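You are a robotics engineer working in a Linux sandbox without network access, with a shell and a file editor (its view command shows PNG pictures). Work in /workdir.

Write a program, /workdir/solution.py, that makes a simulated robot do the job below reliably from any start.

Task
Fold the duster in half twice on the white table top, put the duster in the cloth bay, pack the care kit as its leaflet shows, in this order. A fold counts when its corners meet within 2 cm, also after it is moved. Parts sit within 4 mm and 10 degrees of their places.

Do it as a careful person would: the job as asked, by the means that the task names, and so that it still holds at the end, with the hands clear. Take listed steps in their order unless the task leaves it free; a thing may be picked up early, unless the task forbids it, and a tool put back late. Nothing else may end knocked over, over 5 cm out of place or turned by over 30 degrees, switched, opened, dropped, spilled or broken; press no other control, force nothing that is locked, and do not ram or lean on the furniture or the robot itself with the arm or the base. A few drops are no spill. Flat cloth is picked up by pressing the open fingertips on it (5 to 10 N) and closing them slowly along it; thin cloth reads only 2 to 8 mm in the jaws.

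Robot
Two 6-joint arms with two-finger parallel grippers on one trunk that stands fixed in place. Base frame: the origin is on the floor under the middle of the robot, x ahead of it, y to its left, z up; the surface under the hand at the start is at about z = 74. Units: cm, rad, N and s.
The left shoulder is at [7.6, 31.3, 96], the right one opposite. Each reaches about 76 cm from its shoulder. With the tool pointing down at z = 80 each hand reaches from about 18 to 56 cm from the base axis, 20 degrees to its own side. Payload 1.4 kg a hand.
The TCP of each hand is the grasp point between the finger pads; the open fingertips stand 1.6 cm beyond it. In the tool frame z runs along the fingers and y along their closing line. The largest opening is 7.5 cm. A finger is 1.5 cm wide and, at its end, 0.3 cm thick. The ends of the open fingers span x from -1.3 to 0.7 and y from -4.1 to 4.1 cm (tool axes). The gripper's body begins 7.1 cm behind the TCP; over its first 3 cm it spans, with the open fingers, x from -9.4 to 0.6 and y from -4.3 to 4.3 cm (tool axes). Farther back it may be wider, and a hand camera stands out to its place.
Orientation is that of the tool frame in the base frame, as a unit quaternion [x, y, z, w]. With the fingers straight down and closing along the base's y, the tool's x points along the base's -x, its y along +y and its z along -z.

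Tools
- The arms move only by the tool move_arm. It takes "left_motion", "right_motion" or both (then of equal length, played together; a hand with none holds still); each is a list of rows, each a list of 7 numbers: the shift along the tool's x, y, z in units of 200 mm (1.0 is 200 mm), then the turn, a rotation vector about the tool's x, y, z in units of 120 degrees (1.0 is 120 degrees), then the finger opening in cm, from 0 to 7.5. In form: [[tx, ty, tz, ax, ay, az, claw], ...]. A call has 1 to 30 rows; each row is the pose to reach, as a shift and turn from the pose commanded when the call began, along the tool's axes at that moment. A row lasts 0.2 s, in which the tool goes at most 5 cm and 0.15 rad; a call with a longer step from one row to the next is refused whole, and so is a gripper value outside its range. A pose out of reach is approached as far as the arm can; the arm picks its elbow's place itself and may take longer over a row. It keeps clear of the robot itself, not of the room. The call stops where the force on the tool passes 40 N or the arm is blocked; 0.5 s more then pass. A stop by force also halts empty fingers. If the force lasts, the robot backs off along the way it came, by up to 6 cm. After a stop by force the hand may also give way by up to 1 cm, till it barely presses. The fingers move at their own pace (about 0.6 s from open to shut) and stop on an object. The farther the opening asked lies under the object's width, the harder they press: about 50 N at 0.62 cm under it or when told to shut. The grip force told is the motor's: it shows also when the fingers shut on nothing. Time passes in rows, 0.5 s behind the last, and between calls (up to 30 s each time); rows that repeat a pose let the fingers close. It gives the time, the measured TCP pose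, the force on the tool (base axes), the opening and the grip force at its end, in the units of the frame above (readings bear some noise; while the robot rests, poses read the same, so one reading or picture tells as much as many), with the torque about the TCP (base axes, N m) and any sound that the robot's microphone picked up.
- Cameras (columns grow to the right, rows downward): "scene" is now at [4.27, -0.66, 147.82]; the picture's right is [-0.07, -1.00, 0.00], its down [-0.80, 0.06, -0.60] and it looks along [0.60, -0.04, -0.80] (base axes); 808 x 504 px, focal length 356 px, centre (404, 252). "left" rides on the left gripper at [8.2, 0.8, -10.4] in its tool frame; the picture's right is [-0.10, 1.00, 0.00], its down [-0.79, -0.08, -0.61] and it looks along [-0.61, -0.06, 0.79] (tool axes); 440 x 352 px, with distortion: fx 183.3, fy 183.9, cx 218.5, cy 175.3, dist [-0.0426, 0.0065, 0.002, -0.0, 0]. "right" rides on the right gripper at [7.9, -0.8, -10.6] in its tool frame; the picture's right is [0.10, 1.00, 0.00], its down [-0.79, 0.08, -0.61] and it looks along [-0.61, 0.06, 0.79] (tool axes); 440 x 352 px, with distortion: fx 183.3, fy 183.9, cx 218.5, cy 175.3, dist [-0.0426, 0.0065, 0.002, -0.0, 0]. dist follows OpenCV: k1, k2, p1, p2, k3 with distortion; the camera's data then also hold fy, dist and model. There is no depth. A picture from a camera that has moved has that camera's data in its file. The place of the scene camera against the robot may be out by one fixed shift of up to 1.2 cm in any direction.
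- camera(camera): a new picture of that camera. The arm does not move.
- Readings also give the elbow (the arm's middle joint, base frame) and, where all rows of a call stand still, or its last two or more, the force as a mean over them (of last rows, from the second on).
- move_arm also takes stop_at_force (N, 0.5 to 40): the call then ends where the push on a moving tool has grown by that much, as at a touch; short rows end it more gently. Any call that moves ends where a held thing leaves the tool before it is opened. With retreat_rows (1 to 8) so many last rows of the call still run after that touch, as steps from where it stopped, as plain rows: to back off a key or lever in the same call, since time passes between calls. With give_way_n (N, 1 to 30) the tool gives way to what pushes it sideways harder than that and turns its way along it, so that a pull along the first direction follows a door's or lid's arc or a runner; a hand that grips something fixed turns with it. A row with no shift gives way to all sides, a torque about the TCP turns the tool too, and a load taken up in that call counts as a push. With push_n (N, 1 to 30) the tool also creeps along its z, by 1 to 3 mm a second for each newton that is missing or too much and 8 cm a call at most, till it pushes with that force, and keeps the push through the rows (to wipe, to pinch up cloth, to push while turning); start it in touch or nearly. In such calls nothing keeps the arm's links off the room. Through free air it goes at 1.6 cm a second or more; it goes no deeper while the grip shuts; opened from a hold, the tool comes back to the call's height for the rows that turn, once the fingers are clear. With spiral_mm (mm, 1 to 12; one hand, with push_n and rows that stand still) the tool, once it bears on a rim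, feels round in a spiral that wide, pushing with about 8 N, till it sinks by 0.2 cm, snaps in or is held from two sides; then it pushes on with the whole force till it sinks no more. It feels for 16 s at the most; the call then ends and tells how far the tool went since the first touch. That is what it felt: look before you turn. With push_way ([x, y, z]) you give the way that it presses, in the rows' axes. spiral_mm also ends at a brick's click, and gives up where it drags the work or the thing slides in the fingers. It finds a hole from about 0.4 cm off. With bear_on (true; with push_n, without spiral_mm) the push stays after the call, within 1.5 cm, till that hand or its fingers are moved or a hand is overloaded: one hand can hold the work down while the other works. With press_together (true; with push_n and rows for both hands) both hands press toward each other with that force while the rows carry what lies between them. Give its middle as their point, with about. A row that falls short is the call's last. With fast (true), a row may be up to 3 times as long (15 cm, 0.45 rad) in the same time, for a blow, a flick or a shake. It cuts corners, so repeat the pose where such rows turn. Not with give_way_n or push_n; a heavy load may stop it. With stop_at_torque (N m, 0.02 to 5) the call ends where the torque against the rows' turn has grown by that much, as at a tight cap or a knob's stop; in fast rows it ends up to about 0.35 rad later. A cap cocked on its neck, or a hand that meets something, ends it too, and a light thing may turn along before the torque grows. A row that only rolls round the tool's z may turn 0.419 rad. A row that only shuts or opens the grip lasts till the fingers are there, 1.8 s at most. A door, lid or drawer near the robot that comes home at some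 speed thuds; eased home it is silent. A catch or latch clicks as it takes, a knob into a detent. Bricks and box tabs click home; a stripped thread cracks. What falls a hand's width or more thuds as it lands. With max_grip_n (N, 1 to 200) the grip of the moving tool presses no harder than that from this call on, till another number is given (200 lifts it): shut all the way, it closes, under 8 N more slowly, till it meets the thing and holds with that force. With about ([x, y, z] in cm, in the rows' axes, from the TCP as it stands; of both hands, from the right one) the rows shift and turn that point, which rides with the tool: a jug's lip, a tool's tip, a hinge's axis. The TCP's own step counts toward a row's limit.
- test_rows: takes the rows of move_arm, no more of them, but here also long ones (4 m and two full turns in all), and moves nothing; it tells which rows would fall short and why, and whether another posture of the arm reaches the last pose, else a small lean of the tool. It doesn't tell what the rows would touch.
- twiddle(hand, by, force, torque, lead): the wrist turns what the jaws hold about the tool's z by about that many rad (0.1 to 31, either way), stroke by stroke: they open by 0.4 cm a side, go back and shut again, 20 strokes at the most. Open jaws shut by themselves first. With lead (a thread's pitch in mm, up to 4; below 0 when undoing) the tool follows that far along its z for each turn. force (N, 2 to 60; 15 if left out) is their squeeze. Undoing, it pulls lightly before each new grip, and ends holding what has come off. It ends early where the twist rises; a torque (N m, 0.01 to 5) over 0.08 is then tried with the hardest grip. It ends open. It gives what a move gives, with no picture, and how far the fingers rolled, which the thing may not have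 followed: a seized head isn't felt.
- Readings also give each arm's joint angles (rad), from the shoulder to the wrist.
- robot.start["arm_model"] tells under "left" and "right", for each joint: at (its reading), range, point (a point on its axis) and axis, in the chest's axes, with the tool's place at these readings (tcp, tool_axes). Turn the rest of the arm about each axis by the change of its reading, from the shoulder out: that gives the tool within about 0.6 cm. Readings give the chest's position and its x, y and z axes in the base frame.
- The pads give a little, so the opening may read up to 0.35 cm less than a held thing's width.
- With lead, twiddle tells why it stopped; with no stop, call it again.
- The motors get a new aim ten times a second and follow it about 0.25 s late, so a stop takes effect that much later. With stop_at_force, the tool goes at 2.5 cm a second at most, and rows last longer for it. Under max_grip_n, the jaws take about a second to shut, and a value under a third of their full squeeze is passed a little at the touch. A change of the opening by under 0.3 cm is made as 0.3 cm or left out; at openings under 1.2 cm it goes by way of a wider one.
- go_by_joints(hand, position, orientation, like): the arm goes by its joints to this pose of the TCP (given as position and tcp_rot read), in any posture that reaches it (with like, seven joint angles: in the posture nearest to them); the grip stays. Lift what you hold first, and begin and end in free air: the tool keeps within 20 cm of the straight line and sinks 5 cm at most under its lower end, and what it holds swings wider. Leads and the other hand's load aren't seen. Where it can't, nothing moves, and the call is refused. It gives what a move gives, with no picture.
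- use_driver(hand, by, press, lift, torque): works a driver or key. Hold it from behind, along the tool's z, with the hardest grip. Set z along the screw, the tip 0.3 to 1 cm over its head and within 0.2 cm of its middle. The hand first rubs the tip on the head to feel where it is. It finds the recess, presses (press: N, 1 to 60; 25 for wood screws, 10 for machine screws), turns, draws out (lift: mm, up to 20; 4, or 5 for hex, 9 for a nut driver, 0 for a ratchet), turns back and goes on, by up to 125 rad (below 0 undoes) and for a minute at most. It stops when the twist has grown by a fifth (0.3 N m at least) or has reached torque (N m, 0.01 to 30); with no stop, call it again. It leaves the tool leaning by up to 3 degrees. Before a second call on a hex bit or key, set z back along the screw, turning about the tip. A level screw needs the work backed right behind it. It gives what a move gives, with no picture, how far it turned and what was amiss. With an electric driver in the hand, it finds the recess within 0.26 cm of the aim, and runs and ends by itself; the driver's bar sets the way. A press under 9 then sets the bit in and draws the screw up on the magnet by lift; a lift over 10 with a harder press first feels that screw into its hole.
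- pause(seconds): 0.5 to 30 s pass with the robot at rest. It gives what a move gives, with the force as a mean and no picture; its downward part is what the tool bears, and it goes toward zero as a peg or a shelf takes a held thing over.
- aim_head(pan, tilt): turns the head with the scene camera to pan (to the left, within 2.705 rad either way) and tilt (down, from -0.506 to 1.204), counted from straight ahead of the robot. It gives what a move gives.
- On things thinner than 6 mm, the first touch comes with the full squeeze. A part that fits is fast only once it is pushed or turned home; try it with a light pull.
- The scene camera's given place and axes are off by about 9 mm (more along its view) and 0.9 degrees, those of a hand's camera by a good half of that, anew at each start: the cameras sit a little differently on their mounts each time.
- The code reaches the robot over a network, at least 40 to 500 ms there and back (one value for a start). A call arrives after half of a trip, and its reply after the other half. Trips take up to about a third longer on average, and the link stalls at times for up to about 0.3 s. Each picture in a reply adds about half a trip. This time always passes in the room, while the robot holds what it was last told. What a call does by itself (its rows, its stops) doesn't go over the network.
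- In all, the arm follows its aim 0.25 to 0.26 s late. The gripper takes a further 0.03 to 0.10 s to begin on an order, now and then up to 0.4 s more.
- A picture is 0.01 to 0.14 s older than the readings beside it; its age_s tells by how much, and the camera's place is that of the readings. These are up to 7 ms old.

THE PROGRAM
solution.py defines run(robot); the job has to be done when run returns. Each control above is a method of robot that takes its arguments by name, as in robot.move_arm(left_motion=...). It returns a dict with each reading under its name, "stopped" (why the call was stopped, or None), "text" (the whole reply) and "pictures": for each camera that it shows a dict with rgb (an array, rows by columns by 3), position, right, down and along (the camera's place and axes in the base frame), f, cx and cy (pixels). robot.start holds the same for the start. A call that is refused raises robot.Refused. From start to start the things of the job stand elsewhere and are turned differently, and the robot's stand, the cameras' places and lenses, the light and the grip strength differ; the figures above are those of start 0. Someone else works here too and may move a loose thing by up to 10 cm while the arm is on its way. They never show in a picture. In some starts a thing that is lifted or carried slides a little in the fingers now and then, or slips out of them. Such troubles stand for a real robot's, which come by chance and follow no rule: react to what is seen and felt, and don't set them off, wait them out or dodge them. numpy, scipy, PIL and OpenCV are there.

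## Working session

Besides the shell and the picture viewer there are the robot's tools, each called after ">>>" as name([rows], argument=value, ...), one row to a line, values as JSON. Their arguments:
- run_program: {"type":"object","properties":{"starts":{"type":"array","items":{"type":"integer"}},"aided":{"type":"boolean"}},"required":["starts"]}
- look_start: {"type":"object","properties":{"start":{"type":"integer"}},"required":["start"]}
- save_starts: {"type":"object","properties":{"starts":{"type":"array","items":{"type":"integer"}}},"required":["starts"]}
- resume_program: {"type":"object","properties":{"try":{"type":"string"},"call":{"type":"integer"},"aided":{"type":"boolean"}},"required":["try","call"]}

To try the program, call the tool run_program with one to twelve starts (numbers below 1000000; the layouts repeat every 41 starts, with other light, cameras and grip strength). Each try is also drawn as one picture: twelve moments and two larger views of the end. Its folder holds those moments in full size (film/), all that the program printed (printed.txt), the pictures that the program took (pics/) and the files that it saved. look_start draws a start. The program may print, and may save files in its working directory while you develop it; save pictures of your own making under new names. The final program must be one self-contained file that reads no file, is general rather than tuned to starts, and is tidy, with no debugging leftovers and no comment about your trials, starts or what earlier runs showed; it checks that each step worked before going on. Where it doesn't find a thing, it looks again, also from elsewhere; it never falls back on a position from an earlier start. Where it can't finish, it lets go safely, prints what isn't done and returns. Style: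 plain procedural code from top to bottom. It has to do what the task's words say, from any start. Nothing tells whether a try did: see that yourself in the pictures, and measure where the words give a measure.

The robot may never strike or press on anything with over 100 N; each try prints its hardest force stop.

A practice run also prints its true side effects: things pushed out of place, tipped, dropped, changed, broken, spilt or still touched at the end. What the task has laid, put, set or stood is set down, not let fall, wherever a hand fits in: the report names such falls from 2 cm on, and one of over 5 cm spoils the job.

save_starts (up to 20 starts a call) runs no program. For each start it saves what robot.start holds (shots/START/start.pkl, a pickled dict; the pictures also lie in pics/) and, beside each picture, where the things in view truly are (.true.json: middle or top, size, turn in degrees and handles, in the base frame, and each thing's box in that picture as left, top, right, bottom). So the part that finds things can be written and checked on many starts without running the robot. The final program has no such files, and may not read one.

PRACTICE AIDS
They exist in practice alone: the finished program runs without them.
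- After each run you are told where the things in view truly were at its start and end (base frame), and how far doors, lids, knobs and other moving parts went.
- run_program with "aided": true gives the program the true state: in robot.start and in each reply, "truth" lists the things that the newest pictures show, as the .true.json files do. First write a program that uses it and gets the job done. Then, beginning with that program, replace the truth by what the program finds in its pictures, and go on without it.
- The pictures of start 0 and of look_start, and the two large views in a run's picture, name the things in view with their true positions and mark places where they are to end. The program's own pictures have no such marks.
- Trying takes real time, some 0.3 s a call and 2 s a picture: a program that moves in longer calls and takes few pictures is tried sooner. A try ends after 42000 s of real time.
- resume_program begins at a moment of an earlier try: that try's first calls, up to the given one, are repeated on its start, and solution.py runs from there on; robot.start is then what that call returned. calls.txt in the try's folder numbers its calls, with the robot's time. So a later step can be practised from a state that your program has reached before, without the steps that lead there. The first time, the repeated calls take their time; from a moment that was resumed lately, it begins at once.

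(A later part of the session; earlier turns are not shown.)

```bash
cd /workdir; cat dev/a_core.py
```

```text
"""Folds the duster twice, puts it in the cloth bay and packs the care kit."""
import math
import re

import cv2
import numpy as np
from scipy.optimize import linear_sum_assignment
from scipy.spatial import cKDTree
from scipy.spatial.transform import Rotation

# Lengths are in cm and angles in rad. Poses are (position, axes) in the base frame, corrected by the calibration.
TABLE_Z = 74.0
OPEN = 7.5
UP = np.array([0.0, 0.0, 1.0])
SIDE = {"left": 1.0, "right": -1.0}
TIP = np.array([0.0, 0.0, 1.6])
FINGERS_DOWN = np.diag([-1.0, 1.0, -1.0])

# The arms' build: a yaw joint on a column, three pitch joints, a side joint and a roll joint.
# The columns stand on a plate, given by its front left top corner.
BASE = {"left": np.array([6.0, 30.0, 96.0]), "right": np.array([6.0, -30.0, 96.0])}
PLATE = np.array([16.3, 46.0, 86.0])
WRIST_IN_TOOL = np.array([-4.4, 0.0, -16.64])
UPPER, FORE, WRIST_LINK, SHOULDER_OUT, FORE_BEND = 26.4, 25.22, 7.39, 2.0, 0.2404
LOW = np.array([-2.58, -1.53, 0.55, -1.535, -1.535, -2.059])
HIGH = np.array([2.58, 2.05, 3.054, 1.535, 1.535, 2.059])

S = {}


class Failed(Exception):
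    """A step could not be done."""


# ---------------------------------------------------------------- geometry

def rot(v):
    return cv2.Rodrigues(np.array(v, float))[0]


def rotvec(m):
    return Rotation.from_matrix(m).as_rotvec()


def norm(v):
    return float(np.linalg.norm(v))


def unit(v):
    v = np.asarray(v, float)
    return v / (np.linalg.norm(v, axis=-1, keepdims=True) + 1e-12)


def wrap(angle, period=2 * math.pi):
    return (angle + period / 2) % period - period / 2


def at(xy, z):
    return np.array([xy[0], xy[1], z], float)


def heading(angle):
    return np.array([math.cos(angle), math.sin(angle)])


def angle_of(v):
    return math.atan2(v[1], v[0])


def left_of(v):
    return np.array([-v[1], v[0]])


def chain(a, b):
    return a[0] + a[1] @ b[0], a[1] @ b[1]


def inverse(a):
    return -a[1].T @ a[0], a[1].T


def raised(pose, height):
    return pose[0] + UP * height, pose[1]


def turned(pose, angle):
    return pose[0], pose[1] @ rot([0, 0, angle])


def nudged(pose, change):
    return pose[0] + change[:3], rot(change[3:6]) @ pose[1]


def robust_fit(errors, x, spread, scales):
    """Finds the x near zero (within about spread) that makes most of the errors small; scales narrow down."""
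    x, spread = np.array(x, float), np.asarray(spread, float)
    for scale in scales:
        error = errors(x)
        slope = np.stack([(errors(x + 1e-5 * step) - error) / 1e-5 for step in np.eye(len(x))], 1)
        change = np.zeros(len(x))
        for _ in range(6):
            weighted = slope.T / (scale ** 2 + (error + slope @ change) ** 2)
            change = -np.linalg.solve(weighted @ slope + np.diag(spread ** -2), weighted @ error + x / spread ** 2)
        x += change
    return x


# ---------------------------------------------------------------- the arms' kinematics

def tool(yaw=0.0, pitch=0.0, roll=0.0):
    """Fingers down, then leaning towards the heading yaw by pitch; they close across that heading."""
    return rot([0, 0, yaw]) @ rot([0, -pitch, 0]) @ rot([roll, 0, 0]) @ FINGERS_DOWN


def bearing(hand, p):
    return angle_of(np.asarray(p, float)[:2] - BASE[hand][:2])


def wrist_axes(angles):
    return rot([0, angles[0] - math.pi, 0]) @ rot([angles[1], 0, 0]) @ FINGERS_DOWN @ rot([0, 0, angles[2]])


def wrist_angles(hand, p, R):
    local = rot([0, 0, -bearing(hand, p + R @ WRIST_IN_TOOL)]) @ R
    z = local[:, 2]
    link = unit([z[0], 0, z[2]])
    x = np.array([link[2], 0, -link[0]])
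    return np.array([math.atan2(link[0], link[2]) % (2 * math.pi), math.asin(np.clip(z[1], -1, 1)),
                     math.atan2(np.cross(x, local[:, 0]) @ z, x @ local[:, 0])])


def wrist_pose(hand, p, angles):
    local = wrist_axes(angles)
    across = -(local @ WRIST_IN_TOOL)[1] / max(norm((p - BASE[hand])[:2]), 1e-6)
    return rot([0, 0, bearing(hand, p) - math.asin(np.clip(across, -1, 1))]) @ local


def joints_for(hand, p, R):
    w = p + R @ WRIST_IN_TOOL - BASE[hand]
    aim, side, roll = wrist_angles(hand, p, R)
    out = norm(w[:2]) - WRIST_LINK * math.sin(aim) - SHOULDER_OUT
    high = w[2] - WRIST_LINK * math.cos(aim)
    bend = math.acos(np.clip((out ** 2 + high ** 2 - UPPER ** 2 - FORE ** 2) / (2 * UPPER * FORE), -1, 1))
    shoulder = math.atan2(out, high) - math.atan2(FORE * math.sin(bend), UPPER + FORE * math.cos(bend))
    elbow = bend + FORE_BEND
    return np.array([angle_of(w), shoulder, elbow, wrap(aim - shoulder - elbow), side, roll])


def pose_for(hand, q):
    links = ((UPPER, q[1]), (FORE, q[1] + q[2] - FORE_BEND), (WRIST_LINK, q[1] + q[2] + q[3]))
    wrist = [SHOULDER_OUT + sum(size * math.sin(a) for size, a in links), 0,
             sum(size * math.cos(a) for size, a in links)]
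    turn = rot([0, 0, q[0]])
    R = turn @ wrist_axes([q[1] + q[2] + q[3], q[4], q[5]])
    return BASE[hand] + turn @ wrist - R @ WRIST_IN_TOOL, R


def true_pose(hand, read):
    """Where the tool really is when the motors read this pose."""
    fix = S["fix"][hand]
    return chain(chain(fix["base"], pose_for(hand, joints_for(hand, *read) + fix["joints"])), fix["tool"])


def motor_joints(hand, p, R):
    fix = S["fix"][hand]
    return joints_for(hand, *chain(chain(inverse(fix["base"]), (p, R)), inverse(fix["tool"]))) - fix["joints"]


def margin(hand, p, R):
    """How far the nearest joint is from its limit at this pose; below zero it is out of reach."""
    q = motor_joints(hand, p, R)
    return float(min((q - LOW).min(), (HIGH - q).min()))


# ---------------------------------------------------------------- moving

def note(reply):
    S["last"] = reply
    for hand in SIDE:
        S["read"][hand] = (np.array(reply[hand + "_position"], float),
                           Rotation.from_quat(reply[hand + "_tcp_rot"]).as_matrix())
        S["pose"][hand] = true_pose(hand, S["read"][hand])
    return reply


def resync(*hands):
    """Takes the pose that a hand has reached as the one commanded."""
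    for hand in hands:
        S["sent"][hand], S["aim"][hand] = S["read"][hand], S["pose"][hand]


def gap(hand):
    return S["last"][hand + "_finger_gap"]


def row_of(step, opening):
    return [float(v) for v in (*step[0] / 20, *rotvec(step[1]) / math.radians(120), opening)]


def play(frames, **options):
    """Runs rows given as {hand: (position, axes, opening)}; tells whether all of them ran in full."""
    for first in range(0, len(frames), 30):
        chunk = frames[first:first + 30]
        motions, sent = {}, {}
        for hand in chunk[0]:
            motions[hand + "_motion"] = []
            for p, R, opening in (frame[hand] for frame in chunk):
                sent[hand] = pose_for(hand, motor_joints(hand, p, R))
                motions[hand + "_motion"].append(row_of(chain(inverse(S["sent"][hand]), sent[hand]), opening))
        reply = note(S["robot"].move_arm(**motions, **options))
        whole = not reply["stopped"] and "hand out of reach" not in reply["text"]
        for hand, (p, R, opening) in chunk[-1].items():
            S["grip"][hand], S["sent"][hand], S["aim"][hand] = opening, sent[hand], (p, R)
            if not whole or "push_n" in options or norm(p - S["pose"][hand][0]) > 6:
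                resync(hand)
        if not whole:
            print("   PLAY", reply["stopped"], [l for l in reply["text"].split("\n") if "out of reach" in l])  # DEV
            return False
    return True


def rows_through(frames, step=4.6):
    """Fills in rows between frames so that no hand passes the limits of a row."""
    last = {hand: S["aim"][hand] for hand in frames[0]}
    rows = []
    for frame in frames:
        turns = {hand: rotvec(last[hand][1].T @ frame[hand][1]) for hand in frame}
        count = max(1, *(math.ceil(max(norm(frame[hand][0] - last[hand][0]) / step, norm(turns[hand]) / 0.135))
                         for hand in frame))
        for share in np.arange(1, count + 1) / count:
            rows.append({hand: (last[hand][0] + (p - last[hand][0]) * share,
                                last[hand][1] @ rot(turns[hand] * share), opening)
                         for hand, (p, _, opening) in frame.items()})
        last = {hand: frame[hand][:2] for hand in frame}
    return rows


def reachable_pose(hand, p, angles):
    """The pose with these wrist angles, the fingers leaning outwards as much as the reach needs."""
    for lean in np.arange(0, 1.5, 0.02):
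        R = wrist_pose(hand, p, angles - [lean, 0, 0])
        if margin(hand, p, R) > 0.02:
            return R
    return wrist_pose(hand, p, angles)


def frames_along(ways, step=4.0):
    """Frames that take each hand through its list of (position, axes); the hands pass their way points together."""
    last = {hand: (S["aim"][hand][0], wrist_angles(hand, *S["aim"][hand])) for hand in ways}
    frames = []
    for goals in zip(*ways.values()):
        goals = {hand: (p, wrist_angles(hand, p, R)) for hand, (p, R) in zip(ways, goals)}
        count = max(1, *(math.ceil(max(norm(p - last[hand][0]) / step, np.abs(a - last[hand][1]).max() / 0.115))
                         for hand, (p, a) in goals.items()))
        for share in np.arange(1, count + 1) / count:
            frame = {}
            for hand, (p, angles) in goals.items():
                p0, angles0 = last[hand]
                between = p0 + (p - p0) * share
                frame[hand] = (between, reachable_pose(hand, between, angles0 + (angles - angles0) * share),
                               S["grip"][hand])
            frames.append(frame)
        last = goals
    return frames


def travel(ways, step=4.0, **options):
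    return play(rows_through(frames_along(ways, step)), **options)


def accepted(ways):
    """Asks the robot whether the hands could take the last two poses of their ways without meeting the robot itself."""
    motions = {hand + "_motion": [row_of(chain(inverse(S["sent"][hand]), pose_for(hand, motor_joints(hand, *pose))),
                                         S["grip"][hand]) for pose in way] for hand, way in ways.items()}
    short = " ".join(re.findall(r"fall short: row ([\d, ]+)", S["robot"].test_rows(**motions)["text"]))
    return all(int(row) < len(way) - 1 for row in re.findall(r"\d+", short) for way in ways.values())


def has_room(hand, pose, spare=0.7):
    """Whether the hand keeps clear of the robot's own body at this pose, with some room to spare."""
    p, R = pose
    return p[0] > 30 or accepted({hand: [(p + [10, 0, 8], R), (p + [0, 0, 3], R), (p - [spare, 0, 0], R)]})


def with_room(hand, pose):
    """The same pose, moved as far ahead as it takes to clear the robot's own body."""
    return next(moved for moved in ((pose[0] + [ahead, 0, 0], pose[1]) for ahead in range(0, 32, 2))
                if has_room(hand, moved))


def straight(hand, p, R=None, step=3.0, rest=0, **options):
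    """Moves in a straight line without changing the lean for the sake of reach."""
    frame = {hand: (np.asarray(p, float), S["aim"][hand][1] if R is None else R, S["grip"][hand])}
    return play(rows_through([frame], step) + [frame] * rest, **options)


def set_grip(hands, openings, **options):
    return play([{hand: (*S["aim"][hand], opening) for hand in hands} for opening in openings], **options)


def park(*hands):
    """Lifts the hands and takes them to the sides, out of the scene camera's way."""
    ways = {}
    for hand in hands:
        p, R = S["aim"][hand]
        rest = (np.array([22.0, 52.0 * SIDE[hand], 100.0]), tool(0.9 * SIDE[hand], 0.1))
        if norm(p - rest[0]) > 3:
            up = with_room(hand, (at(p, max(p[2], 94.0)), R))
            ways[hand] = [up, (np.array([max(up[0][0], 30.0), up[0][1], up[0][2]]), R) if abs(p[1]) < 44 else up, rest]
    if ways and not travel(ways):
        for hand, way in ways.items():
            if not travel({hand: [(S["aim"][hand][0] + [6, 0, 3], S["aim"][hand][1]), way[-1]]}):
                regain_posture(hand, way[-1])


def regain_posture(hand, pose):
    """Takes an arm that is stuck, as with its elbow bent the wrong way, to this pose by its joints."""
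    q = motor_joints(hand, *pose)
    p, R = pose_for(hand, q)
    try:
        note(S["robot"].go_by_joints(hand=hand, position=p.tolist(), like=np.insert(q, 2, 0.0).tolist(),
                                     orientation=Rotation.from_matrix(R).as_quat().tolist()))
    except S["robot"].Refused as refusal:
        print("The arm cannot be moved by its joints:", refusal)
    resync(hand)


# ---------------------------------------------------------------- cameras

def camera_of(shot):
    axes = np.array([shot["right"], shot["down"], shot["along"]], float).T
    return {"pose": (np.array(shot["position"], float), Rotation.from_matrix(axes).as_matrix()),
            "f": np.array([shot["f"], shot.get("fy", shot["f"])], float),
            "c": np.array([shot["cx"], shot["cy"]], float),
            "dist": np.array(shot.get("dist", np.zeros(5)), float), "rgb": np.asarray(shot["rgb"], np.uint8)}


def raw_picture(name):
    reply = S["robot"].camera(camera=name)
    S["truth"] = {t["name"]: t for t in reply.get("truth", [])}  # DEV
    return dict(camera_of(reply["pictures"][name]), name=name, gap=gap(name) if name in SIDE else None)


def calibrated(cam):
    """The same picture with the camera's true pose; of a hand's camera also with the tool's pose at that moment."""
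    fix = S["fix"][cam["name"]]
    if cam["name"] == "scene":
        return dict(cam, pose=nudged(cam["pose"], fix))
    held_at = true_pose(cam["name"], chain(cam["pose"], inverse(fix["told mount"])))
    return dict(cam, pose=chain(held_at, fix["mount"]), tool=held_at)


def picture(name):
    return calibrated(raw_picture(name))


def distort(xy, k):
    x, y = xy[..., 0], xy[..., 1]
    r2 = np.minimum(x * x + y * y, 3.5)
    radial = 1 + r2 * (k[0] + r2 * (k[1] + r2 * k[4]))
    return np.stack([x * radial + 2 * k[2] * x * y + k[3] * (r2 + 2 * x * x),
                     y * radial + k[2] * (r2 + 2 * y * y) + 2 * k[3] * x * y], -1)


def project(cam, points):
    q = (np.asarray(points, float) - cam["pose"][0]) @ cam["pose"][1]
    return distort(q[..., :2] / np.maximum(q[..., 2:], 0.01), cam["dist"]) * cam["f"] + cam["c"]


def sights(cam, pixels):
    """The unit rays through these pixels in the camera's own axes."""
    seen = (np.asarray(pixels, float) - cam["c"]) / cam["f"]
    xy = seen.copy()
    for _ in range(8):
        xy += seen - distort(xy, cam["dist"])
    return unit(np.concatenate([xy, np.ones_like(xy[..., :1])], -1))


def on_plane(cam, pixels, z):
    p, R = cam["pose"]
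    rays = sights(cam, pixels) @ R.T
    return p + rays * ((z - p[2]) / np.minimum(rays[..., 2], -1e-3))[..., None]


def sample(image, pixels, outside=None):
    """The image's values at these pixels; beyond its border outside, or else the border's."""
    pixels = np.clip(pixels, -1e4, 1e4).astype(np.float32)
    flat = pixels.reshape(-1, 2)
    padded = np.zeros((-(-len(flat) // 256) * 256, 2), np.float32)
    padded[:len(flat)] = flat
    border = cv2.BORDER_REPLICATE if outside is None else cv2.BORDER_CONSTANT
    values = cv2.remap(image, padded.reshape(-1, 256, 2), None, cv2.INTER_LINEAR, borderMode=border,
                       borderValue=[outside or 0] * 4)
    return values.reshape(-1, *image.shape[2:])[:len(flat)].reshape(pixels.shape[:-1] + image.shape[2:])
```

```bash
cd /workdir; cat dev/c_see.py; cat dev/b_cal.py
```

```text
# ---------------------------------------------------------------- shapes

# Colours against the table's white: log red/green, log green/blue and log brightness, then their tolerances.
COLOURS = {"red": (0.95, 0.05, -0.9, 0.25, 0.12, 0.6), "green": (-0.52, 0.45, -0.9, 0.2, 0.18, 0.6),
           "amber": (0.46, 0.52, -1.0, 0.11, 0.14, 0.5), "cork": (0.245, 0.375, -0.45, 0.06, 0.08, 0.5),
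           "brown": (0.29, 0.19, -1.15, 0.09, 0.08, 0.4), "black": (0.0, -0.03, -1.35, 0.07, 0.08, 0.35),
           "yellow": (0.19, 0.87, -0.5, 0.08, 0.2, 0.6), "cream": (0.07, 0.15, -0.5, 0.07, 0.09, 0.5),
           "white": (0.0, 0.025, -0.15, 0.06, 0.06, 0.55), "foam": (-0.15, 0.08, -1.2, 0.1, 0.1, 0.45),
           "card": (0.3, 0.35, -0.6, 0.1, 0.12, 0.6)}

# Along a finger: z, the x of its back and its thickness, in tool axes.
FINGER = [(1.6, -0.9, 0.25), (0.0, -2.0, 0.45), (-1.0, -2.6, 0.65), (-2.0, -3.3, 1.1), (-3.0, -4.0, 1.55),
          (-4.0, -4.7, 1.95), (-5.0, -5.5, 2.3), (-6.0, -6.3, 2.7), (-7.0, -7.0, 3.0)]


def shape_of(size, is_round, edges, skin):
    """edges: (point, direction, normal, other normal, is a crease); skin: (point, normal, colour)."""
    return {"size": np.array(size), "round": is_round, "edges": [np.array(column) for column in zip(*edges)],
            "skin": [np.array(column) for column in zip(*skin)]}


def box_shape(size, colour):
    half, axes, edges, skin = np.array(size) / 2, np.eye(3), [], []
    for i, j, k in ((0, 1, 2), (1, 2, 0), (2, 0, 1)):
        count = max(3, round(size[i] * 1.2))
        for a in (1, -1):
            for b in (1, -1):
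                edges += [(half * (a * axes[j] + b * axes[k] + t * axes[i]), axes[i], a * axes[j], b * axes[k], True)
                          for t in np.linspace(-1, 1, 2 * count + 1)[1::2] * 0.9]
                skin += [(half * (a * axes[i] + 0.45 * b * axes[j] + t * axes[k]), a * axes[i], colour)
                         for t in (-0.5, 0.5)]
    return shape_of(size, False, edges, skin)


def round_shape(sections):
    """A body of revolution from (lower z, its radius, upper z, its radius, colour), bottom first."""
    height, width, edges, skin = sections[-1][2], 2 * max(section[1] for section in sections), [], []
    for n in range(24):
        out, before, after = (at(heading((n + d) * math.pi / 12), 0) for d in (0, -0.5, 0.5))
        for k, (z0, r0, z1, r1, colour) in enumerate(sections):
            low, high = out * r0 + UP * (z0 - height / 2), out * r1 + UP * (z1 - height / 2)
            slope = UP * (r0 - r1) / (z1 - z0)
            count = max(2, round((z1 - z0) * 1.2))
            edges += [(low + (high - low) * t, unit(high - low), before + slope, after + slope, False)
                      for t in np.linspace(0, 1, 2 * count + 1)[1::2]]
            if k == 0 or colour != sections[k - 1][4]:
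                edges.append((low, np.cross(UP, out), out, -UP if k == 0 else out, True))
            if n % 3 == 0:
                skin.append(((low + high) / 2, unit(out + slope), colour))
        edges.append((high, np.cross(UP, out), out, UP, True))
        if n % 4 == 0:
            skin.append((high - out * r1 / 2, UP, colour))
    return shape_of((width, width, height), True, edges, skin)


# The kit's parts in the leaflet's order, with the frame at their middle and z along their upright axis.
PARTS = {"pot": round_shape([(0, 1.6, 3.9, 1.6, "white"), (4.0, 1.47, 5.8, 1.47, "red")]),
         "tin": round_shape([(0, 2.87, 4.6, 2.9, "green")]),
         "bottle": round_shape([(0, 2.17, 2.0, 2.17, "amber"), (2.0, 2.18, 7.3, 2.18, "cream"),
                                (7.3, 2.25, 9.6, 1.05, "amber"), (9.65, 1.22, 11.2, 1.22, "black")]),
         "cork": box_shape((5.7, 2.7, 7.5), "cork"),
         **{colour: box_shape((1.9, 1.9, 6.0), colour) for colour in ("black", "brown", "yellow", "white")}}
STICKS = ("black", "brown", "yellow", "white")

# The caddy, with its frame on the table under its middle and x towards the cloth bay.
FOAM_Z, RIM_Z, FLOOR_Z = 3.05, 3.4, 0.4
CADDY_HALF, BAY_X, BAY_HALF = np.array([17.35, 11.0]), 6.35, 10.6
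ROUND_POCKETS = {"bottle": (-8.7, 6.8, 2.3), "tin": (-8.7, 0.0, 3.0), "pot": (-8.7, -6.8, 1.7)}
FRONT_ROW_X, STICK_POCKETS_Y, LABEL_X = -14.93, (9.15, 5.45, -5.45, -9.15), -16.69


def level_edges(x, y, half_x, half_y, z, spacing, sides=(0, 1, 2, 3)):
    """Edge points round a level rectangle; its sides are counted from the far one to the left."""
    edges = []
    for side in sides:
        out = at(heading(side * math.pi / 2), 0)
        along = np.cross(UP, out)
        count = max(2, round(2 * (half_x if side % 2 else half_y) / spacing))
        edges += [([x, y, z] + (out + t * along) * [half_x, half_y, 0], along, UP, UP, True)
                  for t in np.linspace(-1, 1, 2 * count + 1)[1::2] * 0.92]
    return edges


def caddy_shape():
    edges, skin = level_edges(FRONT_ROW_X, 0, 1.41, 2.96, FOAM_Z, 0.7), []
    for x, y, radius in ROUND_POCKETS.values():
        for out in (at(heading(n * math.pi / 12), 0) for n in range(24)):
            edges.append(([x, y, FOAM_Z] + out * radius, np.cross(UP, out), UP, UP, True))
    for y in STICK_POCKETS_Y:
        edges += level_edges(FRONT_ROW_X, y, 1.01, 1.01, FOAM_Z, 0.65)
        edges += level_edges(LABEL_X, y, 0.55, 1.33, FOAM_Z, 0.65, (0, 1, 3))
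    edges += level_edges(BAY_X, 0, 11.0, 11.0, RIM_Z, 1.3, (0, 1, 3))
    edges += level_edges(BAY_X, 0, BAY_HALF, BAY_HALF, RIM_Z, 1.3)
    edges += level_edges(-11.0, 0, 6.35, 11.0, FOAM_Z, 1.1, (1, 2, 3))
    for y in np.linspace(-10, 10, 7):
        skin += [([x, y, FOAM_Z], UP, "foam") for x in (-5.2, -12.3, -13.2)]
        skin += [([x, y, RIM_Z], UP, "card") for x in (-3.5, 6.0, 16.0)]
    return shape_of((34.7, 22.0, RIM_Z), False, edges, skin)


CADDY = caddy_shape()
TABLE_HALF = np.array([35.0, 60.2])
TABLE = shape_of((*2 * TABLE_HALF, 0), False, level_edges(0, 0, *TABLE_HALF, 0, 2.0, (0, 1, 3)),
                 [([x, y, 0], UP, "white") for x in (-15, 10, 31) for y in (-56, 25, 56)])


def finger_points(opening, side):
    return np.array([[x, side * (opening / 2 + y), z] for z, back, thick in FINGER
                     for x in np.linspace(0.7, back, 4) for y in (0, thick)])


# ---------------------------------------------------------------- seeing things

def studied(cam):
    """Adds to a picture what the searches need: what the robot itself hides, its colours and its edges."""
    rgb = cam["rgb"]
    pixels = np.dstack(np.meshgrid(np.arange(1.5, rgb.shape[1], 4), np.arange(1.5, rgb.shape[0], 4)))
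    on_plate = np.zeros(pixels.shape[:2], bool)
    for level in PLATE[2] + np.array([0.2, -4.0, -8.0]):
        x, y, _ = np.moveaxis(on_plane(cam, pixels, level), -1, 0)
        on_plate |= (x < PLATE[0] + 1.2) & (np.abs(y) < PLATE[1]) & (cam["pose"][0][2] > level)
    hidden = cv2.resize(np.uint8(on_plate), rgb.shape[1::-1])
    if cam["name"] in SIDE:
        mounted = dict(cam, pose=S["fix"][cam["name"]]["mount"])
        below = int(project(mounted, [0.7, 0, -5.5])[1])
        hidden[below:] |= S["own gripper"][cam["name"]][below:]
        for side in (1, -1):
            cv2.fillPoly(hidden, [cv2.convexHull(np.int32(project(mounted, finger_points(cam["gap"], side)) + 0.5))], 1)
        hidden = cv2.dilate(hidden, np.ones((7, 7), np.uint8))
    table = np.stack(np.meshgrid(np.arange(20.0, 75, 1.5), np.arange(-65.0, 45, 1.5), TABLE_Z), -1).reshape(-1, 3)
    seen = sample(rgb * (1 - hidden[..., None]), project(cam, table), 0).astype(float)
    seen = seen[(seen.min(1) > 0.68 * seen.max(1)) & (seen.min(1) > 0.6 * np.percentile(seen.min(1), 99))]
    logs = np.log((rgb + 6.0) / ((np.median(seen, 0) if len(seen) > 8 else np.full(3, 165.0)) + 6)).astype(np.float32)
    root = np.sqrt(rgb.astype(np.float32) + 4)
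    soft = cv2.GaussianBlur(root, (0, 0), 0.9)
    across, down = cv2.Sobel(soft, -1, 1, 0, scale=1 / 8), cv2.Sobel(soft, -1, 0, 1, scale=1 / 8)
    return dict(cam, free=1 - hidden, root=root, likeness={},
                tones=np.dstack([logs[..., 0] - logs[..., 1], logs[..., 1] - logs[..., 2], logs.mean(2)]),
                slopes=np.dstack([(across ** 2).sum(2), (across * down).sum(2), (down ** 2).sum(2)]))


def look(name):
    return studied(picture(name))


def likeness(view, colour):
    """For each pixel, from 0 to 1, how well it has this colour."""
    if colour not in view["likeness"]:
        centre, tolerance = np.float32(COLOURS[colour]).reshape(2, 3)
        view["likeness"][colour] = np.exp(-0.5 * (((view["tones"] - centre) / tolerance) ** 2).sum(2))
    return view["likeness"][colour]


def edges_seen(shape, view, places, R):
    """For the shape at each of the places: its edge points, their pixels and normals, and which of them show."""
    points, directions, normals, others, crease = shape["edges"]
    points = places[:, None] + points @ R.T
    to_camera = view["pose"][0] - points
    first, second = ((to_camera * (n @ R.T)).sum(-1) > 0 for n in (normals, others))
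    pixels = project(view, points)
    along = unit(project(view, points + 0.05 * directions @ R.T) - pixels)
    shows = ((first != second) | (first & crease)) & (sample(view["free"], pixels, 0) > 0)
    return points, pixels, along[..., ::-1] * [-1, 1], shows


def support(shape, views, places, R, shaded=False):
    """For each of the places, from 0 to 1, how well the pictures show the shape's edges and colours there.
    In the shade of a hand, colours count for little."""
    sums = np.zeros((4, len(places)))
    for view in views:
        _, pixels, normals, shows = edges_seen(shape, view, places, R)
        slopes, nx, ny = sample(view["slopes"], pixels), normals[..., 0], normals[..., 1]
        square = slopes[..., 0] * nx * nx + 2 * slopes[..., 1] * nx * ny + slopes[..., 2] * ny * ny
        total = slopes[..., 0] + slopes[..., 2]
        sums[:2] += [(shows * (square / (total + 0.015)) ** 3).sum(1), shows.sum(1)]
        points, normals, colours = shape["skin"]
        points = places[:, None] + points @ R.T
        pixels = project(view, points)
        shows = ((unit(view["pose"][0] - points) * (normals @ R.T)).sum(-1) > 0.2) & (sample(view["free"], pixels, 0) > 0)
        for colour in set(colours):
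            some = colours == colour
            sums[2] += (sample(likeness(view, colour), pixels[:, some]) * shows[:, some]).sum(1)
        sums[3] += shows.sum(1)
    return sums[0] / (sums[1] + 5) * np.minimum(1, 0.75 * shaded + sums[2] / (sums[3] + 1) / 0.5)


def nearest_edges(view, pixels, normals, reach):
    """Looks along each normal for the picture's edge; gives its pixel and whether there is one."""
    steps = np.arange(-reach - 1, reach + 1.01, 0.5)
    lines = pixels[:, None] + steps[:, None] * normals[:, None]
    profile = sum(sample(view["root"], lines + k * normals[:, None, ::-1] * [1, -1]) for k in (-1, 0, 1)) / 3
    slope, steps = np.linalg.norm(profile[:, 2:] - profile[:, :-2], axis=2), steps[1:-1]
    peaks = (slope[:, 1:-1] >= slope[:, 2:]) & (slope[:, 1:-1] >= slope[:, :-2])
    best = np.argmax(peaks * np.sqrt(slope[:, 1:-1]) * np.exp(-0.5 * (steps[1:-1] / reach) ** 2), 1) + 1
    before, top, after = (slope[np.arange(len(best)), best + k] for k in (-1, 0, 1))
    offset = steps[best] + 0.25 * np.clip((before - after) / np.minimum(before - 2 * top + after, -1e-6), -1, 1)
    return pixels + offset[:, None] * normals, (top > 0.15) & peaks.any(1)


def fit_pose(shape, views, pose, spread, reaches=(5, 3, 2, 1.5)):
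    """Shifts and turns the pose, by about spread (x, y, z and three turns), till the shape's edges fit."""
    change = np.zeros(6)
    for reach in reaches:
        p, R = nudged(pose, change)
        targets = []
        for view in views:
            _, pixels, normals, shows = (a[0] for a in edges_seen(shape, view, p[None], R))
            if shows.sum() > 5:
                found, good = nearest_edges(view, pixels[shows], normals[shows], reach)
                targets.append((view, shape["edges"][0][shows][good], found[good], normals[shows][good]))

        def errors(x):
            place, axes = nudged(pose, x)
            return np.concatenate([((project(view, place + points @ axes.T) - found) * normals).sum(1)
                                   for view, points, found, normals in targets])

        if targets:
            change = robust_fit(errors, change, np.maximum(spread, 1e-5), (reach / 3,))
    return nudged(pose, change)


def grid(low, high, step):
    return np.stack(np.meshgrid(*(np.arange(a, b + 1e-6, step) for a, b in zip(low, high))), -1).reshape(-1, 2)


def best_pose(shape, views, spots, z, turns, shaded=False):
    """Tries the shape at these spots in each of the turns and polishes the best. Gives its support and pose."""
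    places = np.column_stack([spots, np.full(len(spots), z)])
    scores = np.array([support(shape, views, places, R, shaded) for R in turns])
    best = (0.0, None)
    for index in np.argsort(-scores, axis=None)[:4]:
        turn, place = divmod(index, len(spots))
        upright = shape["round"] and turns[turn][2, 2] > 0.5
        p, R = fit_pose(shape, views, (places[place], turns[turn]), [1, 1, 0, 0, 0, 0 if upright else 0.3], (3, 2, 1.5))
        best = max(best, (float(support(shape, views, p[None], R, shaded)[0]), (p, R)), key=lambda pair: pair[0])
    return best


def upper_part(shape, low):
    """The shape without what lies below low in its own frame."""
    return dict(shape, **{key: [column[shape[key][0][:, 2] > low] for column in shape[key]] for key in ("edges", "skin")})


def stances(name, fallen):
    """The ways in which a part can rest on the table: the height of its middle, and its axes at all headings."""
    shape = PARTS[name]
    if not fallen:
        period = math.pi if name == "cork" else math.pi / 2
        yaws = [0.0] if shape["round"] else np.arange(0, period, math.pi / 10)
        return [(shape["size"][2] / 2, [rot([0, 0, yaw]) for yaw in yaws])]
    yaws = np.arange(0, 2 * math.pi if shape["round"] else math.pi, math.pi / 12)
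    return [(shape["size"][down] / 2, [rot([0, 0, yaw]) @ rot(math.pi / 2 * np.eye(3)[1 - down]) for yaw in yaws])
            for down in ((0, 1) if name == "cork" else (0,))]


def colour_votes(colour, views, spots, heights):
    """How much the pictures show this colour, and not a wide patch of it, at these levels over each spot."""
    votes, seen = np.zeros(len(spots)), np.ones(len(spots))
    for view in views:
        like = likeness(view, colour)
        if colour == "white":
            light = view["tones"][..., 2]
            around = cv2.medianBlur(np.uint8(np.clip(128 + 100 * light, 0, 255)), 31) / np.float32(100) - 1.28
            like = like * cv2.GaussianBlur(np.minimum(np.abs(light - around), 0.15), (0, 0), 2)
        like = like - 0.8 * cv2.blur(like, (41, 41))
        for height in heights:
            pixels = project(view, np.column_stack([spots, np.full(len(spots), height)]))
            free = sample(view["free"], pixels, 0)
            votes += free * sample(like, pixels)
            seen += free
    return votes / seen


def find_part(name, views, spots, level, fallen):
    """The best pose of the part resting on this level at one of the spots, with its support."""
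    best, colour = (0.0, None), {"pot": "red", "tin": "green", "bottle": "amber"}.get(name, name)
    for half, turns in stances(name, fallen):
        heights = {"pot": [4.6, 5.6], "bottle": [6.3, 7.3]}.get(name, [0.4 * half, half, 1.9 * half])
        votes = colour_votes(colour, views, spots, level + np.array([half] if fallen else heights))
        if fallen and name in ("pot", "bottle"):
            votes = np.max([colour_votes(colour, views, spots + (2.0 if name == "pot" else 2.8) * heading(angle),
                                         [level + half]) for angle in np.arange(8) * math.pi / 4], 0)
        elif name == "bottle":
            votes = np.minimum(votes, colour_votes("black", views, spots, [level + 10.2, level + 11.2])) + 0.1 * votes
        tried = spots[np.argsort(-votes)[:(400 if name in ("white", "bottle") else 120) * (3 if fallen else 1)]]
        best = max(best, best_pose(PARTS[name], views, tried, level + half, turns), key=lambda pair: pair[0])
    return best


def find_caddy(views):
    """The caddy's pose and its support; its dark foam and its card bay tell where to try it."""
    spots = grid((18, -75), (80, 20), 1.5)
    points, _, colours = CADDY["skin"]
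    best = (-1.0, None, None)
    for yaw in np.arange(-0.6, 0.61, 0.1):
        places = np.column_stack([spots, np.full(len(spots), TABLE_Z)])[:, None] + points @ rot([0, 0, yaw]).T
        votes = sum(sample(likeness(view, colour), project(view, places[:, colours == colour]), 0).sum(1)
                    for view in views for colour in set(colours))
        best = max(best, (votes.max(), spots[votes.argmax()], yaw), key=lambda entry: entry[0])
    _, spot, yaw = best
    return best_pose(CADDY, views, grid(spot - 2.4, spot + 2.4, 0.4), TABLE_Z,
                     [rot([0, 0, yaw + turn]) for turn in np.arange(-0.12, 0.121, 0.03)])


# ---------------------------------------------------------------- calibration

# Poses of the left hand (x, y, z, yaw, pitch, roll) from which it surveys the room; the right hand mirrors them.
SURVEY = [(26, 38, 95, 0.3, 0.0, 0.0), (38, 34, 93, -0.5, 0.15, 0.25), (47, 30, 95, 0.1, 0.55, 0.0),
          (30, 24, 94, 0.6, 0.0, 0.0), (25, 22, 99, -0.3, 0.2, -0.3), (45, 12, 94, -0.45, 0.5, 0.25),
          (32, 10, 94, -1.2, 0.05, 0.0), (34, 8, 93, 0.1, 0.1, -0.25)]
FINGER_POINTS = np.array([[0.72, 3.86, 1.38], [0.72, -3.86, 1.38]])
NO_CHANGE = (np.zeros(3), np.eye(3))


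def gripper_silhouette(views):
    """What stays dark in all of a hand's pictures is its own gripper. Gives that mask and the fingertips' pixels."""
    brightest = np.max([view["rgb"].max(2) for view in views], 0)
    fine = cv2.resize(brightest, None, fx=4, fy=4, interpolation=cv2.INTER_CUBIC)
    tips = []
    for guess in project(dict(views[0], pose=S["fix"][views[0]["name"]]["told mount"]), FINGER_POINTS):
        corner = ((guess + 0.5) * 4).astype(int) - 80
        patch = fine[corner[1]:corner[1] + 190, corner[0]:corner[0] + 160]
        level = (np.percentile(patch, 5) + np.median(patch[:40])) / 2
        _, labels, stats, _ = cv2.connectedComponentsWithStats((patch < level).astype(np.uint8))
        rows, columns = np.nonzero(labels == 1 + np.argmax(stats[1:, cv2.CC_STAT_AREA]))
        tips.append((corner + [columns[rows < rows.min() + 4].mean() + 0.5, rows.min()]) / 4 - 0.5)
    return (brightest < level).astype(np.uint8), np.array(tips)


def features(cam, hidden):
    """The picture's key points as rays with descriptors, and its straight edges as normals of their planes."""
    grey = cv2.cvtColor(cam["rgb"], cv2.COLOR_RGB2GRAY)
    free = 1 - cv2.dilate(hidden, np.ones((15, 15), np.uint8))
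    points, marks = cv2.SIFT_create(1500, contrastThreshold=0.015).detectAndCompute(
        np.uint8(np.sqrt(grey / 255) * 255), free)
    ends = cv2.createLineSegmentDetector().detect(grey)[0].reshape(-1, 2, 2)
    ends = ends[(np.linalg.norm(ends[:, 0] - ends[:, 1], axis=1) > 25) & (sample(free, ends.mean(1)) > 0)]
    return {"rays": sights(cam, np.array([point.pt for point in points]) - 0.25),
            "marks": np.sqrt(marks / marks.sum(1, keepdims=True)),
            "edges": unit(np.cross(sights(cam, ends[:, 0]), sights(cam, ends[:, 1])))}


def matching_rays(a, b, pose_a, pose_b, slack):
    """Pairs of key points that look alike and whose rays meet within slack."""
    rays_a, rays_b, base = a["rays"] @ pose_a[1].T, b["rays"] @ pose_b[1].T, unit(pose_b[0] - pose_a[0])
    meet = (np.abs(unit(np.cross(base, rays_a)) @ rays_b.T) < slack) & \
           ((rays_a @ base)[:, None] > rays_b @ base - slack)
    alike = np.where(meet, a["marks"] @ b["marks"].T, 0)
    i, j = np.arange(len(alike)), alike.argmax(1)
    best, mutual = alike[i, j], alike.argmax(0)[j] == i
    alike[i, j] = 0
    good = mutual & (best > 0.88) & (1 - best < 0.62 * (1 - alike.max(1)))
    return np.stack([a["rays"][i[good]], b["rays"][j[good]]], 1)


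def arm_fix(hand, change, lean):
    """Joint offsets, the column's shift and lean, and the tool's offset on the wrist, from 15 and 2 numbers."""
    tilt = rot([*lean, 0])
    return {"joints": change[:6], "base": (BASE[hand] - tilt @ BASE[hand] + change[6:9], tilt),
            "tool": nudged(NO_CHANGE, change[9:15])}


def fit_calibration(views):
    """Adjusts the arms and the scene camera till all pictures agree and the room's edges are plumb and level."""
    arm = [0.012, 0.012, 0.004, 0.03, 0.03, 0.04, 0.8, 0.25, 0.1] + [0.05] * 3 + [0.006] * 3
    backlash = [0.0025, 0.0008, 0.0008, 0.0014, 0.002, 0.002]
    spread = np.array(2 * arm + [0.015] * 2 + [1.0] * 3 + [0.02] * 3 + len(views) * backlash)
    found = [features(view, S["own gripper"].get(view["name"], 0 * view["rgb"][..., 0])) for view in views]
    joints = [view["name"] in SIDE and joints_for(
        view["name"], *chain(view["pose"], inverse(S["fix"][view["name"]]["told mount"]))) for view in views]

    def fixes(x):
        return {"left": arm_fix("left", x[:15], x[30:32]), "right": arm_fix("right", x[15:30], x[30:32])}

    def poses(x):
        result, fix = [], fixes(x)
        for view, q, play_now in zip(views, joints, x[38:].reshape(-1, 6)):
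            name = view["name"]
            if name == "scene":
                result.append(nudged(view["pose"], x[32:38]))
            else:
                wrist = chain(fix[name]["base"], pose_for(name, q + fix[name]["joints"] + play_now))
                result.append(chain(chain(wrist, fix[name]["tool"]), S["fix"][name]["mount"]))
        return result

    def errors(x):
        p, R = (np.array(part) for part in zip(*poses(x)))
        a, b = np.einsum("nkij,nkj->kni", R[pairs], rays)
        base = p[pairs[:, 1]] - p[pairs[:, 0]]
        miss = (np.cross(base, a) * b).sum(1) / np.linalg.norm(np.hstack([np.cross(base, a), np.cross(base, b)]), axis=1)
        return np.concatenate([miss, (R[edge_view, edge_axis] * edges).sum(1)])

    x = np.zeros(len(spread))
    for slack, edge_slack, scales in ((0.13, 0.0, (0.05, 0.02, 0.008)), (0.03, 0.03, (0.01, 0.005)),
                                      (0.012, 0.012, (0.004, 0.004))):
        now = poses(x)
        matches = {(i, j): matching_rays(found[i], found[j], now[i], now[j], slack)
                   for i in range(len(views)) for j in range(i)}
        matches = {pair: both for pair, both in matches.items() if len(both) >= 4}
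        pairs = np.array([pair for pair, both in matches.items() for _ in both])
        rays = np.vstack(list(matches.values()))
        edge_view = np.concatenate([np.full(len(one["edges"]), i) for i, one in enumerate(found)])
        edges = np.vstack([one["edges"] for one in found])
        off_axis = np.abs(np.vstack([one["edges"] @ pose[1].T for one, pose in zip(found, now)]))
        straight_ones = off_axis.min(1) < edge_slack
        edge_view, edges, edge_axis = edge_view[straight_ones], edges[straight_ones], off_axis.argmin(1)[straight_ones]
        x = robust_fit(errors, x, spread, scales)
    for hand, fix in fixes(x).items():
        S["fix"][hand].update(fix)
    S["fix"]["scene"] = x[32:38]
    S["dev x"] = x  # DEV
    return int((np.abs(errors(x)[:len(pairs)]) < 0.005).sum())


def fit_mount(hand, views, tools):
    """Finds how the camera sits on the gripper from where the fingertips show in its pictures."""
    told = [chain(inverse(held_at), view["pose"]) for view, held_at in zip(views, tools)]
    told = (np.mean([p for p, _ in told], 0), Rotation.from_matrix([R for _, R in told]).mean().as_matrix())
    S["fix"][hand]["told mount"] = told
    S["own gripper"][hand], tips = gripper_silhouette(views)
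    change = robust_fit(lambda x: (project(dict(views[0], pose=nudged(told, x)), FINGER_POINTS) - tips).ravel(),
                        np.zeros(6), [0.4] * 3 + [0.005] * 3, (5, 1, 0.3))
    S["fix"][hand]["mount"] = nudged(told, change)
    S["dev mount " + hand] = change  # DEV


def calibrate():
    """Surveys the room with all three cameras and works out the arms' and cameras' errors. Gives the pictures."""
    S["grip"] = {hand: OPEN for hand in SIDE}
    park("left", "right")
    note(S["robot"].aim_head(pan=0.0, tilt=1.03))
    views, tools = [raw_picture("scene")], {hand: [] for hand in SIDE}
    for both in zip(SURVEY, SURVEY[::-1]):
        travel({hand: [(np.array([x, y * SIDE[hand], z], float), tool(yaw * SIDE[hand], pitch, roll * SIDE[hand]))]
                for hand, (x, y, z, yaw, pitch, roll) in zip(SIDE, both)})
        note(S["robot"].pause(seconds=0.5))
        for hand in SIDE:
            views.append(raw_picture(hand))
            tools[hand].append(S["read"][hand])
    park("left", "right")
    for hand in SIDE:
        fit_mount(hand, [view for view in views if view["name"] == hand], tools[hand])
    if fit_calibration(views) < 250:
        raise Failed("the cameras' pictures could not be brought to agree")
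    note(S["last"])
    for hand in SIDE:
        S["aim"][hand] = true_pose(hand, S["sent"][hand])
    return [calibrated(view) for view in views]


def begin(robot):
    S.clear()
    S.update(robot=robot, read={}, pose={}, sent={}, aim={}, grip={hand: OPEN for hand in SIDE},
             fix={hand: arm_fix(hand, np.zeros(15), np.zeros(2)) for hand in SIDE})
    S["own gripper"] = {}
    note(robot.start)
    resync("left", "right")
```

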